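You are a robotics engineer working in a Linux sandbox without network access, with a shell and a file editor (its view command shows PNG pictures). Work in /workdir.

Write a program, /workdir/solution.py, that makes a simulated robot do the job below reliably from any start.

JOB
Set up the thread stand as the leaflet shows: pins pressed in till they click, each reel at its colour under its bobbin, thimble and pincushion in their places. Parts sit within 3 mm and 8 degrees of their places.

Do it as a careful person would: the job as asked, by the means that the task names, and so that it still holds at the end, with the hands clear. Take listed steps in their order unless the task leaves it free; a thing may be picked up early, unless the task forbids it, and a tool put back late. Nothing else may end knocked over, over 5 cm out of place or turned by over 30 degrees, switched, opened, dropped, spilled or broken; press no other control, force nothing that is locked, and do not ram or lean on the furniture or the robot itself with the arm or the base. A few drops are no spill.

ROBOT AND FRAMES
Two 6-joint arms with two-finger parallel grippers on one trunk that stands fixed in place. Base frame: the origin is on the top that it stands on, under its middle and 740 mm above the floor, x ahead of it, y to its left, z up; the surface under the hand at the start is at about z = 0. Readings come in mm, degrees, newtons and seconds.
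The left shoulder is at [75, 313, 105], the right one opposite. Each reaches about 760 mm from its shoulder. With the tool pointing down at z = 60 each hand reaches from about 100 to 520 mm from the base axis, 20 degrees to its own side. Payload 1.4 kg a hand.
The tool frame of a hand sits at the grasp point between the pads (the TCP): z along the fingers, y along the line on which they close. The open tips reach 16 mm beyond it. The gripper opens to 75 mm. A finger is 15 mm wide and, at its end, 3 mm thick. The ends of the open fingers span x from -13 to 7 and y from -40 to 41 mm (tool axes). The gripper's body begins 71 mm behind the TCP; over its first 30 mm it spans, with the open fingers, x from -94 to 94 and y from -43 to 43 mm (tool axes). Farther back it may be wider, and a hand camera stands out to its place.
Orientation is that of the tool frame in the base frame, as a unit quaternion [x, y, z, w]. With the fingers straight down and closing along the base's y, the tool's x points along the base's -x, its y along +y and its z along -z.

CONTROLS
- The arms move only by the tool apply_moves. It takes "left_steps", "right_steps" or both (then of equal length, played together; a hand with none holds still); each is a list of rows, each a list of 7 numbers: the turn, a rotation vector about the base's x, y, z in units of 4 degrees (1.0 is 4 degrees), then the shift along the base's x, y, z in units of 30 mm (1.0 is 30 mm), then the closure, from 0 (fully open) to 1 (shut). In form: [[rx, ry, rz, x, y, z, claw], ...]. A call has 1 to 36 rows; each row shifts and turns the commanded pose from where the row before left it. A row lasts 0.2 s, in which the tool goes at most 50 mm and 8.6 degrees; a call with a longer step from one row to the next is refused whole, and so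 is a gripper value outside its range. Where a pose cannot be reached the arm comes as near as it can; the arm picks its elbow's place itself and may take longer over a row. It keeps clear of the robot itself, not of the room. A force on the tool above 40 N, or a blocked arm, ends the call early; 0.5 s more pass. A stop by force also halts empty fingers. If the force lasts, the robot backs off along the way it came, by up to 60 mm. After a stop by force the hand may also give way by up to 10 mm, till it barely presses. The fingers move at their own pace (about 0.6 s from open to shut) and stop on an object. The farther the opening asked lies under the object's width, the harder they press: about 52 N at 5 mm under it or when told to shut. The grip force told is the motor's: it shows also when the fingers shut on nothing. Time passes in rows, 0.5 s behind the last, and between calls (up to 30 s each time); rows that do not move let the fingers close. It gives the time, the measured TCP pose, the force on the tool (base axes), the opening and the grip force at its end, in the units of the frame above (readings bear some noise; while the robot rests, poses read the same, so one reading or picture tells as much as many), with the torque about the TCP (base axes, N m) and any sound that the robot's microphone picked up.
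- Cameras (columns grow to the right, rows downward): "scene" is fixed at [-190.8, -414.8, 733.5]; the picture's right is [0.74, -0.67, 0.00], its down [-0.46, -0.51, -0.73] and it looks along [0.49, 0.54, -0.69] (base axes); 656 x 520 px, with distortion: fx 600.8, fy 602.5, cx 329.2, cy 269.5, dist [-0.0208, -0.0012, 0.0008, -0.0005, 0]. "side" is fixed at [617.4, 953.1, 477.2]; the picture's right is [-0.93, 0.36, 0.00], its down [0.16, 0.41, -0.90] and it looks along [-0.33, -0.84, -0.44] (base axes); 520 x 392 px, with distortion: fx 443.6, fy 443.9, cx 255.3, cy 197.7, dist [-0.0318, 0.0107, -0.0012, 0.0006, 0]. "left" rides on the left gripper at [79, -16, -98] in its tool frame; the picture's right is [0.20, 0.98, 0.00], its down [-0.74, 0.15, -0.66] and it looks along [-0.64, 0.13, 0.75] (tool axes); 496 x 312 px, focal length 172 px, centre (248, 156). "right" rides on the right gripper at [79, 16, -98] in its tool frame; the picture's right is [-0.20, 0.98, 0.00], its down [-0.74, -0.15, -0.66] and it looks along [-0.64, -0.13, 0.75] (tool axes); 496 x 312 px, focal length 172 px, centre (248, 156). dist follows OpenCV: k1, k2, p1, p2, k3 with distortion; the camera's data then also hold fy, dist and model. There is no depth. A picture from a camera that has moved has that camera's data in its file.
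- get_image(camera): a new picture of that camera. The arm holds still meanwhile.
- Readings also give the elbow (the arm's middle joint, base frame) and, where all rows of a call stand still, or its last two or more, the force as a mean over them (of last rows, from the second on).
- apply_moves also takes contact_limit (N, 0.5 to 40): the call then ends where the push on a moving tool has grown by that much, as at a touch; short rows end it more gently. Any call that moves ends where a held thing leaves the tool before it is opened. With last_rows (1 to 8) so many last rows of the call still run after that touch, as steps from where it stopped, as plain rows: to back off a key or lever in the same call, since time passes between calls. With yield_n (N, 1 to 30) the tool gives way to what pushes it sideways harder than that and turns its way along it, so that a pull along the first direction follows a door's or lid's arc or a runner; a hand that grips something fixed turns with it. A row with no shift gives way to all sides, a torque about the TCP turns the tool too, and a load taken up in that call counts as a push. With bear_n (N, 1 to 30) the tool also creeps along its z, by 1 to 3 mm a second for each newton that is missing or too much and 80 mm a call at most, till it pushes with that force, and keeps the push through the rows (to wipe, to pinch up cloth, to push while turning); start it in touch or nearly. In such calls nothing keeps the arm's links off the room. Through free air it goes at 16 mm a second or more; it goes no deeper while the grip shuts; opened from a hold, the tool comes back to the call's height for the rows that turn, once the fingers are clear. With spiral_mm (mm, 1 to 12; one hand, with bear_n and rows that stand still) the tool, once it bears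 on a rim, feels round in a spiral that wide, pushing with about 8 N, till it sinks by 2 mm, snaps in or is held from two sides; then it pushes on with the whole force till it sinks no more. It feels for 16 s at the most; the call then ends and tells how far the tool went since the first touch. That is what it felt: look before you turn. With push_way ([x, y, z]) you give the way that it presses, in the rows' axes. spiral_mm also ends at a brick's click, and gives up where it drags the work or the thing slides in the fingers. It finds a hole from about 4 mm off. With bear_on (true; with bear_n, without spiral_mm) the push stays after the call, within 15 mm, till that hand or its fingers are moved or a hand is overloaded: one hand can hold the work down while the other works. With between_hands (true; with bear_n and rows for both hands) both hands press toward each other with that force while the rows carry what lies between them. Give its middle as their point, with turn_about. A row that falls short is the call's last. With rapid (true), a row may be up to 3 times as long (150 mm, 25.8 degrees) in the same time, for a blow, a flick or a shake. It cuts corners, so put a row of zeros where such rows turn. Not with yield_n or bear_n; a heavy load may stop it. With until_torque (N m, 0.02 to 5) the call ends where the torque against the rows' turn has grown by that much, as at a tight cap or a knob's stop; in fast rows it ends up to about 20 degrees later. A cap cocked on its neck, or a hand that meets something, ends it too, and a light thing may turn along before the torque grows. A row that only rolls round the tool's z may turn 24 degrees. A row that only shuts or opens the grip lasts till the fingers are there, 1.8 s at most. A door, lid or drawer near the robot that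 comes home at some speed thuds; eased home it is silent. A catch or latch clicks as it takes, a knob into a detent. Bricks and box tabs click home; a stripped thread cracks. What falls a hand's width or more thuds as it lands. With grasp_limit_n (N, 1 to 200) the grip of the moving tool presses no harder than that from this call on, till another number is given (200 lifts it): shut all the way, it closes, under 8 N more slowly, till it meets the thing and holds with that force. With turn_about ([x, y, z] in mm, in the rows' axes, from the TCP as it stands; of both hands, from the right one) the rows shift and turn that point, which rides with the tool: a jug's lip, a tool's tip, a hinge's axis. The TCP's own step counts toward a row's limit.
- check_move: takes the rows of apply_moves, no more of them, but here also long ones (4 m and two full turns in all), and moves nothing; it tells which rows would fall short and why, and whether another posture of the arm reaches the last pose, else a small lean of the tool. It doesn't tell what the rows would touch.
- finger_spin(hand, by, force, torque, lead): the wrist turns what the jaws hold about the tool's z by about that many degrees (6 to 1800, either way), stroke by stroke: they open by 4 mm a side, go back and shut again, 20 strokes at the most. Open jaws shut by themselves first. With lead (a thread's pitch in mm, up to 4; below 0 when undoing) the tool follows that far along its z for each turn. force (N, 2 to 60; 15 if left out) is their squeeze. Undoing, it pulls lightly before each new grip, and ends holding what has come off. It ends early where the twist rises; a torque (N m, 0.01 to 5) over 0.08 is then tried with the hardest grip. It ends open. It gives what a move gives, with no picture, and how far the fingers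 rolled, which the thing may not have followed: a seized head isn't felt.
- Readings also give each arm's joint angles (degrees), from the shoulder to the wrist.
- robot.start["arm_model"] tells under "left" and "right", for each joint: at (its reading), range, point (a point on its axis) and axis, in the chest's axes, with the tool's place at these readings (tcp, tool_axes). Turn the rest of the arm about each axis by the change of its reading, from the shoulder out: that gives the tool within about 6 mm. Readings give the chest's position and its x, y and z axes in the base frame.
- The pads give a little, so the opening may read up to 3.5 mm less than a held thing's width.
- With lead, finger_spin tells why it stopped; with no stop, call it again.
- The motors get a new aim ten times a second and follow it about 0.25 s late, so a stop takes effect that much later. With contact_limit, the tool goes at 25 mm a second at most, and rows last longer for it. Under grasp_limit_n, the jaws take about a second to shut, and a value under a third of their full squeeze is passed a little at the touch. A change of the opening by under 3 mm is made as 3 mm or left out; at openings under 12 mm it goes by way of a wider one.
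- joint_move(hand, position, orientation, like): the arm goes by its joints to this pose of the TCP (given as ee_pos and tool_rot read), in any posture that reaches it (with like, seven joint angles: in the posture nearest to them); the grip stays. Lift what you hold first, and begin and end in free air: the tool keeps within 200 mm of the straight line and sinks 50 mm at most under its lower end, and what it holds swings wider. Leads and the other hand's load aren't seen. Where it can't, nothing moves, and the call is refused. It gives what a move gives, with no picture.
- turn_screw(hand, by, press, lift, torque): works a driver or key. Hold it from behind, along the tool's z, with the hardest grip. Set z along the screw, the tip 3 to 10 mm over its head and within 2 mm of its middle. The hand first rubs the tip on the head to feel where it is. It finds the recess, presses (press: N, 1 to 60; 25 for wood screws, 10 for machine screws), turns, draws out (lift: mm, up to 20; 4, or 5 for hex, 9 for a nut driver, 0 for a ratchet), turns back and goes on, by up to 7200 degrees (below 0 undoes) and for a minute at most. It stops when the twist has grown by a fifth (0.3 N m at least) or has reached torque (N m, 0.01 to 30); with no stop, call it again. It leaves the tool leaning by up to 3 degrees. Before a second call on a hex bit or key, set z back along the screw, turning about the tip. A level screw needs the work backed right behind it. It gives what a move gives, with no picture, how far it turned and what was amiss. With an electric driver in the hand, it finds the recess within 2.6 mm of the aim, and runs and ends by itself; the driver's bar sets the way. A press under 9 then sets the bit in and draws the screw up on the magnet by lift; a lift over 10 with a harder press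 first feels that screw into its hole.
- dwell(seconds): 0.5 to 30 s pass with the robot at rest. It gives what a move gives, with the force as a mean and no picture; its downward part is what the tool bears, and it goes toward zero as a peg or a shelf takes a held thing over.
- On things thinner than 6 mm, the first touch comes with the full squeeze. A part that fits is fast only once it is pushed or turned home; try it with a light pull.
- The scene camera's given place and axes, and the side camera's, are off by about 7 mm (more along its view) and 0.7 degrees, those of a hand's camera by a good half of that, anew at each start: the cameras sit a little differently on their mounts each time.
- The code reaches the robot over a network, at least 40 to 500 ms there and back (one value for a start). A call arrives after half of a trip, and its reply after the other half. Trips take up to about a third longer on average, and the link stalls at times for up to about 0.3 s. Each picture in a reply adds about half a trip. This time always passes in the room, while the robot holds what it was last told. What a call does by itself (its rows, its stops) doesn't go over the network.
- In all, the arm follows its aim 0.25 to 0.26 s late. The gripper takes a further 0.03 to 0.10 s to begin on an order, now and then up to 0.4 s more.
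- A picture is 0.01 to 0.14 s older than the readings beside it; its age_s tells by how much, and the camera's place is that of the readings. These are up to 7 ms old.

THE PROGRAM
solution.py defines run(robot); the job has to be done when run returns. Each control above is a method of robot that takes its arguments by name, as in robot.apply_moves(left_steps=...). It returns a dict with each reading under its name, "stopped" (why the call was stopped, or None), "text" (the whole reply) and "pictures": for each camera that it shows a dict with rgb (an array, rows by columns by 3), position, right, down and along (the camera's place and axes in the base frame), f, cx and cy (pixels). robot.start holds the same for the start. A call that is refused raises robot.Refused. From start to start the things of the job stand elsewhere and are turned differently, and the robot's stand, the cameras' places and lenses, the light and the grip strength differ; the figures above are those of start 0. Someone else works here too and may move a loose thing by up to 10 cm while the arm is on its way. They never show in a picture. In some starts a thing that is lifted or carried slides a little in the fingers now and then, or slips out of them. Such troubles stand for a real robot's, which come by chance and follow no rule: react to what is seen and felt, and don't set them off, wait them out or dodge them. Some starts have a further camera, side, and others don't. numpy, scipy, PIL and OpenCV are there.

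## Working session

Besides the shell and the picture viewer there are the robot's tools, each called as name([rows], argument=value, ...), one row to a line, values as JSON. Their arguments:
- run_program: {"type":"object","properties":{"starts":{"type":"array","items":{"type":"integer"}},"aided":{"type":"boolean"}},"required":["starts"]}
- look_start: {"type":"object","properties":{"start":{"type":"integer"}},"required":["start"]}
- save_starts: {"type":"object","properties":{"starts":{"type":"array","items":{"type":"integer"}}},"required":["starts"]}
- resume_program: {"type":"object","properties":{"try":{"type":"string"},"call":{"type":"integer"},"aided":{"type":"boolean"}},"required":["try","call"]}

Start 0 reads:
time_s: 0.0
left_ee_pos: [244.6, 492.3, 111.7]
left_tool_rot: [-0.003, 1.0, 0.003, -0.002]
left_ft_force: [-0.5, 0.5, -0.6]
left_moment: [0.0, 0.02, 0.03]
left_finger_gap: 74.9
left_grip_force: 0.0
left_joint angles: [-39.9, 5.9, 0.0, 101.4, 72.7, 90.4, -39.7]
left_elbow: [96.0, 329.9, 367.9]
right_ee_pos: [398.0, -294.9, 119.2]
right_tool_rot: [0.002, 1.0, 0.005, -0.015]
right_ft_force: [-0.6, 0.0, -1.4]
right_moment: [0.01, 0.0, 0.02]
right_finger_gap: 74.9
right_grip_force: 0.0
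right_joint angles: [0.5, 26.3, 0.0, 73.7, 81.6, 89.5, 0.7]
right_elbow: [197.2, -299.0, 341.9]
chest position: [-0.1, 0.1, 105.1]
chest axes: [[1.0, 0.0, 0.0], [0.0, 1.0, 0.0], [0.0, 0.0, 1.0]]
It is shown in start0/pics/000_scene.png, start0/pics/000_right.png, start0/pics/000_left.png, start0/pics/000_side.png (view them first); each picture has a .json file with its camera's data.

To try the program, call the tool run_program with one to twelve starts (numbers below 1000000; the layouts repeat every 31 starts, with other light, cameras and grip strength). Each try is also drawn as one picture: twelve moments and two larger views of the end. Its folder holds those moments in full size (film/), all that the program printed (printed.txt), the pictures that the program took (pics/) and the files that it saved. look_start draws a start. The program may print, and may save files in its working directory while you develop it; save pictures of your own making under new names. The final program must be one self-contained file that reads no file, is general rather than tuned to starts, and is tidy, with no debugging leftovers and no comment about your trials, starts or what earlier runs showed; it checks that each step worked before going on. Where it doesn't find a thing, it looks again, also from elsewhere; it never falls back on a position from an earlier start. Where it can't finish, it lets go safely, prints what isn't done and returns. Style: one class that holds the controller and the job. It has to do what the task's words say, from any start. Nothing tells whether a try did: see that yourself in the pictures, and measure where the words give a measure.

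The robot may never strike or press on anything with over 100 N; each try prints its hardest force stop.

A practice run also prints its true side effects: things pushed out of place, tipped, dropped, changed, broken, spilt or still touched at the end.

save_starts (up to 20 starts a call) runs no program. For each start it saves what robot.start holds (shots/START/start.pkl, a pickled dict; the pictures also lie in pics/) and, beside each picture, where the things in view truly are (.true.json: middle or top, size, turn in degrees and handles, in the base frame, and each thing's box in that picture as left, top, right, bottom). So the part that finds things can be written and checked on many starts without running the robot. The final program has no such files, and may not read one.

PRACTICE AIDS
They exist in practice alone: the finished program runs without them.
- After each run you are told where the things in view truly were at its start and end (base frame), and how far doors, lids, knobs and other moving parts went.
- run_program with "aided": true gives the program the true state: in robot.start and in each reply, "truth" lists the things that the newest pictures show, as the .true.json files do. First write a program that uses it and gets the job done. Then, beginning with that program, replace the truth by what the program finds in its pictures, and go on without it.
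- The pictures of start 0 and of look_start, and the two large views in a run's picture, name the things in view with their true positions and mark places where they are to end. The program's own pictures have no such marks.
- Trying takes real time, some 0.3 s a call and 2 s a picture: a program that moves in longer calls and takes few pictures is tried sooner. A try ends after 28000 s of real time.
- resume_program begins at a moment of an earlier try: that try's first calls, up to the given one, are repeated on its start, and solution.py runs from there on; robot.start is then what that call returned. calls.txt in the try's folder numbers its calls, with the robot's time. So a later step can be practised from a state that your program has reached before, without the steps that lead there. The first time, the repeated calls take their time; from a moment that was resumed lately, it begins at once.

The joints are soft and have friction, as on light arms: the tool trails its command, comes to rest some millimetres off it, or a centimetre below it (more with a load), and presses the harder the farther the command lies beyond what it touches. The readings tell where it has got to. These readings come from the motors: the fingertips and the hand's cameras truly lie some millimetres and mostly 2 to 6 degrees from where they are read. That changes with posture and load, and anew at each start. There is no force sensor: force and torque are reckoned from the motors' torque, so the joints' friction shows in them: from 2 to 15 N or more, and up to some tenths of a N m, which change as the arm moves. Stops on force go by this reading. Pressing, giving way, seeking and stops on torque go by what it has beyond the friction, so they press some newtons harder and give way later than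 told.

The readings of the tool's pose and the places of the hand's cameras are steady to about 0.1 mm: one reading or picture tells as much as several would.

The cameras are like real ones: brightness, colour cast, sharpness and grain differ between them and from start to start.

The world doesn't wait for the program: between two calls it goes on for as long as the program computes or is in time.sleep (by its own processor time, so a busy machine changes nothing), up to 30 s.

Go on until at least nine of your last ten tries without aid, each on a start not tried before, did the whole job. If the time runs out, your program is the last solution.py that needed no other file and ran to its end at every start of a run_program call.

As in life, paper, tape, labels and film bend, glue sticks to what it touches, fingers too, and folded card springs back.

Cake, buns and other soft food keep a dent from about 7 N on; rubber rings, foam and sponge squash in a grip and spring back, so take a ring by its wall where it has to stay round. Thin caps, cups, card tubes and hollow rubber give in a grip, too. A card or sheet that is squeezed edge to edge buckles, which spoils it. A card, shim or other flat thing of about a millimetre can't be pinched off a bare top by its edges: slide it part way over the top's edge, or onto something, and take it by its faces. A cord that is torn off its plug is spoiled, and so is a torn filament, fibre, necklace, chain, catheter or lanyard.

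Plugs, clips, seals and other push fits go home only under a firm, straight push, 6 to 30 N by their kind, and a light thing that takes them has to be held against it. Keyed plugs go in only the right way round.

```bash
cd /workdir; ls -laR . | head -50; cat start0/pics/*.json; nproc; python3 -V; pip list 2>/dev/null
```

```text
.:
total 16
drwxr-xr-x  4 agent agent 4096 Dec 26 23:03 .
drwxr-xr-x 22 root  root  4096 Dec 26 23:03 ..
drwxr-xr-x  2 agent agent 4096 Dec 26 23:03 pics
drwxr-xr-x  3 agent agent 4096 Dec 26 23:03 start0

./pics:
total 8
drwxr-xr-x 2 agent agent 4096 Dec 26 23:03 .
drwxr-xr-x 4 agent agent 4096 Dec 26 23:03 ..

./start0:
total 12
drwxr-xr-x 3 agent agent 4096 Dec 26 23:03 .
drwxr-xr-x 4 agent agent 4096 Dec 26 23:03 ..
drwxr-xr-x 2 agent agent 4096 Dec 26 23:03 pics

./start0/pics:
total 1236
drwxr-xr-x 2 agent agent   4096 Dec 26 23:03 .
drwxr-xr-x 3 agent agent   4096 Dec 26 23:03 ..
-rw-r--r-- 1 agent agent    195 Jan  1  1970 000_left.json
-rw-r--r-- 1 agent agent 203370 Jan  1  1970 000_left.png
-rw-r--r-- 1 agent agent    197 Jan  1  1970 000_right.json
-rw-r--r-- 1 agent agent 222632 Jan  1  1970 000_right.png
-rw-r--r-- 1 agent agent    276 Jan  1  1970 000_scene.json
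-rw-r--r-- 1 agent agent 516401 Jan  1  1970 000_scene.png
-rw-r--r-- 1 agent agent    274 Jan  1  1970 000_side.json
-rw-r--r-- 1 agent agent 288889 Jan  1  1970 000_side.png
{"position": [166.6, 475.2, 209.7], "right": [-0.2078, 0.9782, 0.0057], "down": [0.7407, 0.1535, 0.6541], "along": [0.6389, 0.1402, -0.7564], "f": 172.2, "cx": 248.0, "cy": 156.0, "age_s": 0.033}{"position": [321.8, -278.2, 218.6], "right": [0.2055, 0.9787, 0.0019], "down": [0.7571, -0.1602, 0.6334], "along": [0.6201, -0.1287, -0.7738], "f": 172.2, "cx": 248.0, "cy": 156.0, "age_s": 0.031}{"position": [-190.8, -414.8, 733.5], "right": [0.7399, -0.6727, 0.0], "down": [-0.4622, -0.5083, -0.7266], "along": [0.4888, 0.5376, -0.687], "f": 600.8, "cx": 329.2, "cy": 269.5, "fy": 602.5, "dist": [-0.0208, -0.0012, 0.0008, -0.0005, 0], "model": "radial", "age_s": 0.052}{"position": [617.4, 953.1, 477.2], "right": [-0.9312, 0.3644, 0.0], "down": [0.1609, 0.4113, -0.8972], "along": [-0.3269, -0.8355, -0.4417], "f": 443.6, "cx": 255.3, "cy": 197.7, "fy": 443.9, "dist": [-0.0318, 0.0107, -0.0012, 0.0006, 0], "model": "radial", "age_s": 0.031}2
Python 3.13.15
```

View /workdir/start0/pics/000_scene.png

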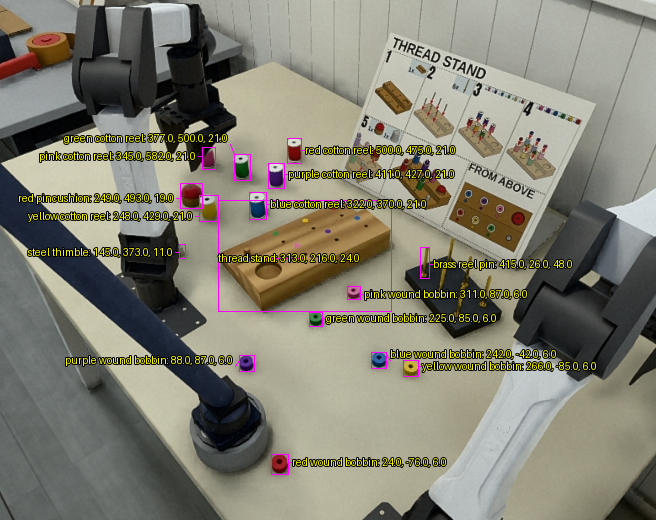

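View /workdir/start0/pics/000_right.png

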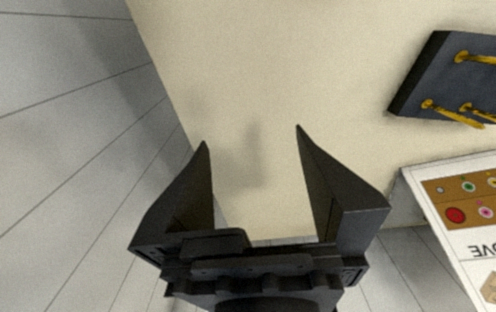

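View /workdir/start0/pics/000_left.png

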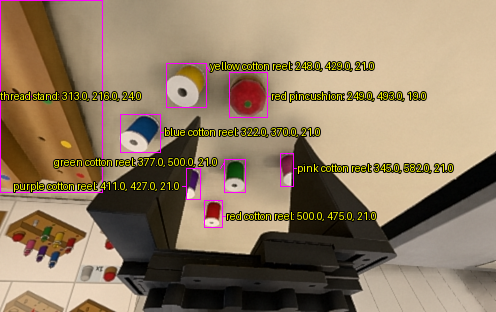

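View /workdir/start0/pics/000_side.png

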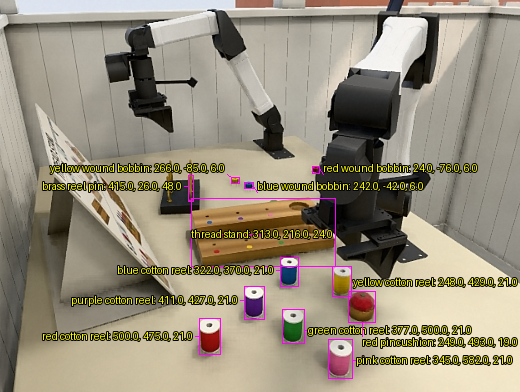

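save_starts(starts=[0,1,2,3,4,5,6,7,8,9,10,11,12,13,14,15,16,17,18,19])

```text
shots/0: start.pkl, pics/000_scene.true.json, pics/000_right.true.json, pics/000_left.true.json, pics/000_side.true.json
shots/1: start.pkl, pics/000_scene.true.json, pics/000_right.true.json, pics/000_left.true.json, pics/000_side.true.json
shots/2: start.pkl, pics/000_scene.true.json, pics/000_right.true.json, pics/000_left.true.json, pics/000_side.true.json
shots/3: start.pkl, pics/000_scene.true.json, pics/000_right.true.json, pics/000_left.true.json, pics/000_side.true.json
shots/4: start.pkl, pics/000_scene.true.json, pics/000_right.true.json, pics/000_left.true.json, pics/000_side.true.json
shots/5: start.pkl, pics/000_scene.true.json, pics/000_right.true.json, pics/000_left.true.json, pics/000_side.true.json
shots/6: start.pkl, pics/000_scene.true.json, pics/000_right.true.json, pics/000_left.true.json, pics/000_side.true.json
shots/7: start.pkl, pics/000_scene.true.json, pics/000_right.true.json, pics/000_left.true.json, pics/000_side.true.json
shots/8: start.pkl, pics/000_scene.true.json, pics/000_right.true.json, pics/000_left.true.json, pics/000_side.true.json
shots/9: start.pkl, pics/000_scene.true.json, pics/000_right.true.json, pics/000_left.true.json, pics/000_side.true.json
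shots/10: start.pkl, pics/000_scene.true.json, pics/000_right.true.json, pics/000_left.true.json, pics/000_side.true.json
shots/11: start.pkl, pics/000_scene.true.json, pics/000_right.true.json, pics/000_left.true.json, pics/000_side.true.json
shots/12: start.pkl, pics/000_scene.true.json, pics/000_right.true.json, pics/000_left.true.json, pics/000_side.true.json
shots/13: start.pkl, pics/000_scene.true.json, pics/000_right.true.json, pics/000_left.true.json, pics/000_side.true.json
shots/14: start.pkl, pics/000_scene.true.json, pics/000_right.true.json, pics/000_left.true.json, pics/000_side.true.json
shots/15: start.pkl, pics/000_scene.true.json, pics/000_right.true.json, pics/000_left.true.json, pics/000_side.true.json
shots/16: start.pkl, pics/000_scene.true.json, pics/000_right.true.json, pics/000_left.true.json, pics/000_side.true.json
shots/17: start.pkl, pics/000_scene.true.json, pics/000_right.true.json, pics/000_left.true.json, pics/000_side.true.json
shots/18: start.pkl, pics/000_scene.true.json, pics/000_right.true.json, pics/000_left.true.json, pics/000_side.true.json
shots/19: start.pkl, pics/000_scene.true.json, pics/000_right.true.json, pics/000_left.true.json, pics/000_side.true.json
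```

```bash
cd /workdir; ls -R shots | head -40; free -g; python3 -c "import cv2, scipy, numpy; print(cv2.__version__, scipy.__version__, numpy.__version__)"; python3 -c "import matplotlib"; python3 -c "import torch"; python3 -c "import sklearn"; which gcc g++
```

```text
shots:
0
1
10
11
12
13
14
15
16
17
18
19
2
3
4
5
6
7
8
9

shots/0:
pics
start.pkl

shots/0/pics:
000_left.json
000_left.png
000_left.true.json
000_right.json
000_right.png
000_right.true.json
000_scene.json
000_scene.png
000_scene.true.json
000_side.json
000_side.png
000_side.true.json

               total        used        free      shared  buff/cache   available
Mem:               3           0           3           0           0           3
Swap:              0           0           0
4.12.0 1.16.1 2.3.5Traceback (most recent call last):
  File "<string>", line 1, in <module>
    import matplotlib
ModuleNotFoundError: No module named 'matplotlib'
Traceback (most recent call last):
  File "<string>", line 1, in <module>
    import torch
ModuleNotFoundError: No module named 'torch'
Traceback (most recent call last):
  File "<string>", line 1, in <module>
    import sklearn
ModuleNotFoundError: No module named 'sklearn'
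which: no gcc in (/usr/local/sbin:/usr/local/bin:/usr/sbin:/usr/bin:/sbin:/bin)
which: no g++ in (/usr/local/sbin:/usr/local/bin:/usr/sbin:/usr/bin:/sbin:/bin)
```

save_starts(starts=[20,21,22,23,24,25,26,27,28,29,30,31,32,33,34,35,36,37,38,39])

```text
shots/20: start.pkl, pics/000_scene.true.json, pics/000_right.true.json, pics/000_left.true.json, pics/000_side.true.json
shots/21: start.pkl, pics/000_scene.true.json, pics/000_right.true.json, pics/000_left.true.json, pics/000_side.true.json
shots/22: start.pkl, pics/000_scene.true.json, pics/000_right.true.json, pics/000_left.true.json, pics/000_side.true.json
shots/23: start.pkl, pics/000_scene.true.json, pics/000_right.true.json, pics/000_left.true.json, pics/000_side.true.json
shots/24: start.pkl, pics/000_scene.true.json, pics/000_right.true.json, pics/000_left.true.json, pics/000_side.true.json
shots/25: start.pkl, pics/000_scene.true.json, pics/000_right.true.json, pics/000_left.true.json, pics/000_side.true.json
shots/26: start.pkl, pics/000_scene.true.json, pics/000_right.true.json, pics/000_left.true.json, pics/000_side.true.json
shots/27: start.pkl, pics/000_scene.true.json, pics/000_right.true.json, pics/000_left.true.json, pics/000_side.true.json
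shots/28: start.pkl, pics/000_scene.true.json, pics/000_right.true.json, pics/000_left.true.json, pics/000_side.true.json
shots/29: start.pkl, pics/000_scene.true.json, pics/000_right.true.json, pics/000_left.true.json, pics/000_side.true.json
shots/30: start.pkl, pics/000_scene.true.json, pics/000_right.true.json, pics/000_left.true.json, pics/000_side.true.json
shots/31: start.pkl, pics/000_scene.true.json, pics/000_right.true.json, pics/000_left.true.json, pics/000_side.true.json
shots/32: start.pkl, pics/000_scene.true.json, pics/000_right.true.json, pics/000_left.true.json, pics/000_side.true.json
shots/33: start.pkl, pics/000_scene.true.json, pics/000_right.true.json, pics/000_left.true.json, pics/000_side.true.json
shots/34: start.pkl, pics/000_scene.true.json, pics/000_right.true.json, pics/000_left.true.json, pics/000_side.true.json
shots/35: start.pkl, pics/000_scene.true.json, pics/000_right.true.json, pics/000_left.true.json, pics/000_side.true.json
shots/36: start.pkl, pics/000_scene.true.json, pics/000_right.true.json, pics/000_left.true.json, pics/000_side.true.json
shots/37: start.pkl, pics/000_scene.true.json, pics/000_right.true.json, pics/000_left.true.json, pics/000_side.true.json
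shots/38: start.pkl, pics/000_scene.true.json, pics/000_right.true.json, pics/000_left.true.json, pics/000_side.true.json
shots/39: start.pkl, pics/000_scene.true.json, pics/000_right.true.json, pics/000_left.true.json, pics/000_side.true.json
```

```bash
cd /workdir; cat shots/0/pics/000_scene.true.json; echo; python3 -c "
import pickle
s=pickle.load(open('shots/0/start.pkl','rb'))
for k,v in s.items():
    if k=='pictures':
        for c,p in v.items(): print(c,{a:(b if a!='rgb' else b.shape) for a,b in p.items()})
    else: print(k,repr(v))
"
```

```text
{"time_s": 0.0, "things": [{"name": "thread stand", "centre": [313.0, 216.0, 24.0], "size": [270.0, 147.0, 48.0], "yaw": 174.0, "tilt": 0, "foot_top_z": [0.0, 48.0], "box": [218, 200, 391, 311]}, {"name": "red cotton reel", "centre": [500.0, 475.0, 21.0], "size": [30.0, 29.0, 42.0], "yaw": 40.0, "tilt": 0, "foot_top_z": [0.0, 42.0], "box": [287, 138, 301, 163]}, {"name": "red wound bobbin", "centre": [24.0, -76.0, 6.0], "size": [21.0, 20.0, 12.0], "yaw": -153.0, "tilt": 0, "foot_top_z": [0.0, 12.0], "box": [271, 454, 288, 474]}, {"name": "yellow cotton reel", "centre": [248.0, 429.0, 21.0], "size": [30.0, 29.0, 42.0], "yaw": 73.0, "tilt": 0, "foot_top_z": [0.0, 42.0], "box": [199, 195, 218, 221]}, {"name": "yellow wound bobbin", "centre": [266.0, -85.0, 6.0], "size": [21.0, 20.0, 12.0], "yaw": -110.0, "tilt": 0, "foot_top_z": [0.0, 12.0], "box": [403, 360, 418, 376]}, {"name": "green cotton reel", "centre": [377.0, 500.0, 21.0], "size": [30.0, 29.0, 42.0], "yaw": 87.0, "tilt": 0, "foot_top_z": [0.0, 42.0], "box": [234, 154, 250, 180]}, {"name": "green wound bobbin", "centre": [225.0, 85.0, 6.0], "size": [21.0, 20.0, 12.0], "yaw": -89.0, "tilt": 0, "foot_top_z": [0.0, 12.0], "box": [309, 312, 322, 326]}, {"name": "blue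 cotton reel", "centre": [322.0, 370.0, 21.0], "size": [30.0, 29.0, 42.0], "yaw": 65.0, "tilt": 0, "foot_top_z": [0.0, 42.0], "box": [249, 192, 266, 219]}, {"name": "blue wound bobbin", "centre": [242.0, -42.0, 6.0], "size": [21.0, 20.0, 12.0], "yaw": -119.0, "tilt": 0, "foot_top_z": [0.0, 12.0], "box": [371, 352, 386, 368]}, {"name": "purple cotton reel", "centre": [411.0, 427.0, 21.0], "size": [30.0, 29.0, 42.0], "yaw": 94.0, "tilt": 0, "foot_top_z": [0.0, 42.0], "box": [268, 163, 284, 188]}, {"name": "purple wound bobbin", "centre": [88.0, 87.0, 6.0], "size": [21.0, 20.0, 12.0], "yaw": 45.0, "tilt": 0, "foot_top_z": [0.0, 12.0], "box": [239, 355, 254, 371]}, {"name": "pink cotton reel", "centre": [345.0, 582.0, 21.0], "size": [30.0, 29.0, 42.0], "yaw": -160.0, "tilt": 0, "foot_top_z": [0.0, 42.0], "box": [202, 147, 215, 169]}, {"name": "pink wound bobbin", "centre": [311.0, 87.0, 6.0], "size": [21.0, 20.0, 12.0], "yaw": -68.0, "tilt": 0, "foot_top_z": [0.0, 12.0], "box": [347, 286, 360, 299]}, {"name": "steel thimble", "centre": [145.0, 373.0, 11.0], "size": [19.0, 19.0, 22.0], "yaw": -79.0, "tilt": 0, "foot_top_z": [0.0, 22.0], "box": [179, 244, 185, 258]}, {"name": "red pincushion", "centre": [249.0, 493.0, 19.0], "size": [42.0, 42.0, 37.0], "yaw": -66.0, "tilt": 0, "foot_top_z": [0.0, 37.0], "box": [180, 183, 202, 208]}, {"name": "brass reel pin", "centre": [415.0, 26.0, 48.0], "size": [11.0, 11.0, 79.0], "yaw": -106.0, "tilt": 0, "foot_top_z": [8.0, 87.0], "box": [420, 247, 429, 278]}]}
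stopped None
text 'time_s: 0.0\nleft_ee_pos: [244.6, 492.3, 111.7]\nleft_tool_rot: [-0.003, 1.0, 0.003, -0.002]\nleft_ft_force: [-0.5, 0.5, -0.6]\nleft_moment: [0.0, 0.02, 0.03]\nleft_finger_gap: 74.9\nleft_grip_force: 0.0\nleft_joint angles: [-39.9, 5.9, 0.0, 101.4, 72.7, 90.4, -39.7]\nleft_elbow: [96.0, 329.9, 367.9]\nright_ee_pos: [398.0, -294.9, 119.2]\nright_tool_rot: [0.002, 1.0, 0.005, -0.015]\nright_ft_force: [-0.6, 0.0, -1.4]\nright_moment: [0.01, 0.0, 0.02]\nright_finger_gap: 74.9\nright_grip_force: 0.0\nright_joint angles: [0.5, 26.3, 0.0, 73.7, 81.6, 89.5, 0.7]\nright_elbow: [197.2, -299.0, 341.9]\nchest position: [-0.1, 0.1, 105.1]\nchest axes: [[1.0, 0.0, 0.0], [0.0, 1.0, 0.0], [0.0, 0.0, 1.0]]'
time_s 0.0
left_ee_pos [244.6, 492.3, 111.7]
left_tool_rot [-0.003, 1.0, 0.003, -0.002]
left_ft_force [-0.5, 0.5, -0.6]
left_moment [0.0, 0.02, 0.03]
left_finger_gap 74.9
left_grip_force 0.0
left_joint angles [-39.9, 5.9, 0.0, 101.4, 72.7, 90.4, -39.7]
left_elbow [96.0, 329.9, 367.9]
right_ee_pos [398.0, -294.9, 119.2]
right_tool_rot [0.002, 1.0, 0.005, -0.015]
right_ft_force [-0.6, 0.0, -1.4]
right_moment [0.01, 0.0, 0.02]
right_finger_gap 74.9
right_grip_force 0.0
right_joint angles [0.5, 26.3, 0.0, 73.7, 81.6, 89.5, 0.7]
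right_elbow [197.2, -299.0, 341.9]
chest position [-0.1, 0.1, 105.1]
chest axes [[1.0, 0.0, 0.0], [0.0, 1.0, 0.0], [0.0, 0.0, 1.0]]
scene {'position': array([-190.8, -414.8,  733.5]), 'right': array([ 0.7399, -0.6727,  0.    ]), 'down': array([-0.4622, -0.5083, -0.7266]), 'along': array([ 0.4888,  0.5376, -0.687 ]), 'f': 600.8, 'cx': 329.2, 'cy': 269.5, 'fy': 602.5, 'dist': array([-0.0208, -0.0012,  0.0008, -0.0005,  0.    ]), 'model': 'radial', 'age_s': 0.052, 'rgb': (520, 656, 3)}
right {'position': array([ 321.8, -278.2,  218.6]), 'right': array([0.2055, 0.9787, 0.0019]), 'down': array([ 0.7571, -0.1602,  0.6334]), 'along': array([ 0.6201, -0.1287, -0.7738]), 'f': 172.2, 'cx': 248.0, 'cy': 156.0, 'age_s': 0.031, 'rgb': (312, 496, 3)}
left {'position': array([166.6, 475.2, 209.7]), 'right': array([-0.2078,  0.9782,  0.0057]), 'down': array([0.7407, 0.1535, 0.6541]), 'along': array([ 0.6389,  0.1402, -0.7564]), 'f': 172.2, 'cx': 248.0, 'cy': 156.0, 'age_s': 0.033, 'rgb': (312, 496, 3)}
side {'position': array([617.4, 953.1, 477.2]), 'right': array([-0.9312,  0.3644,  0.    ]), 'down': array([ 0.1609,  0.4113, -0.8972]), 'along': array([-0.3269, -0.8355, -0.4417]), 'f': 443.6, 'cx': 255.3, 'cy': 197.7, 'fy': 443.9, 'dist': array([-0.0318,  0.0107, -0.0012,  0.0006,  0.    ]), 'model': 'radial', 'age_s': 0.031, 'rgb': (392, 520, 3)}
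arm_model {'left': {'at': [-39.92, 5.91, 0.0, 101.43, 72.66, 90.37, -39.66], 'range': [[-148.0, 173.0], [-88.0, 118.0], [0.0, 0.0], [2.0, 175.0], [-88.0, 88.0], [2.0, 178.0], [-118.0, 118.0]], 'point': [[60.0, 300.0, -40.9], [75.4, 312.8, 0.0], [75.4, 312.8, 0.0], [96.2, 330.3, 262.6], [289.3, 491.8, 246.9], [319.6, 517.2, 172.9], [289.1, 492.0, 137.6]], 'axis': [[0.0, 0.0, -1.0], [-0.6417, 0.767, 0.0], [0.0, 0.0, 0.0], [-0.6417, 0.767, 0.0], [-0.6417, 0.767, 0.0], [0.767, 0.6417, 0.0], [0.0041, -0.0049, 1.0]], 'slides': [False, False, False, False, False, False, False], 'tcp': [244.6, 492.4, 6.8], 'tool_axes': [[-1.0, -0.0044, 0.0041], [-0.0044, 1.0, 0.0049], [-0.0041, 0.0049, -1.0]]}, 'right': {'at': [0.53, 26.33, 0.0, 73.71, 81.62, 89.51, 0.69], 'range': [[-148.0, 173.0], [-88.0, 118.0], [0.0, 0.0], [2.0, 175.0], [-88.0, 88.0], [2.0, 178.0], [-118.0, 118.0]], 'point': [[60.0, -300.0, -40.9], [80.0, -299.8, 0.0], [80.0, -299.8, 0.0], [197.1, -298.7, 236.6], [448.8, -296.4, 253.0], [486.1, -296.0, 177.9], [445.6, -296.1, 143.7]], 'axis': [[0.0, 0.0, 1.0], [-0.0093, 1.0, 0.0], [0.0, 0.0, 0.0], [-0.0093, 1.0, 0.0], [-0.0093, 1.0, 0.0], [-0.9995, -0.0093, 0.0289], [-0.029, 0.0083, -0.9995]], 'slides': [False, False, False, False, False, False, False], 'tcp': [397.9, -294.9, 14.1], 'tool_axes': [[-0.9996, 0.0028, 0.029], [0.003, 1.0, 0.0082], [-0.029, 0.0083, -0.9995]]}}
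```

```bash
cd /workdir; mkdir -p tmp; cat > tmp/mont.py <<'E'
import pickle,cv2,numpy as np,sys
def load(i): return pickle.load(open(f'/workdir/shots/{i}/start.pkl','rb'))
for b in range(0,36,6):
    ims=[load(i)['pictures']['scene']['rgb'] for i in range(b,b+6)]
    ims=[cv2.putText(im.copy(),str(b+k),(5,25),0,0.8,(255,0,0),2) for k,im in enumerate(ims)]
    m=np.vstack([np.hstack(ims[:3]),np.hstack(ims[3:])])
    cv2.imwrite(f'/workdir/tmp/m{b}.png',m[...,::-1])
s=load(0)['pictures']['scene']['rgb']
cv2.imwrite('/workdir/tmp/a.png',cv2.resize(s[20:280,330:610],None,fx=4,fy=4,interpolation=cv2.INTER_CUBIC)[...,::-1])
cv2.imwrite('/workdir/tmp/b.png',cv2.resize(s[130:390,170:520],None,fx=4,fy=4,interpolation=cv2.INTER_CUBIC)[...,::-1])
E
python3 tmp/mont.py
```

```text
(no output)
```

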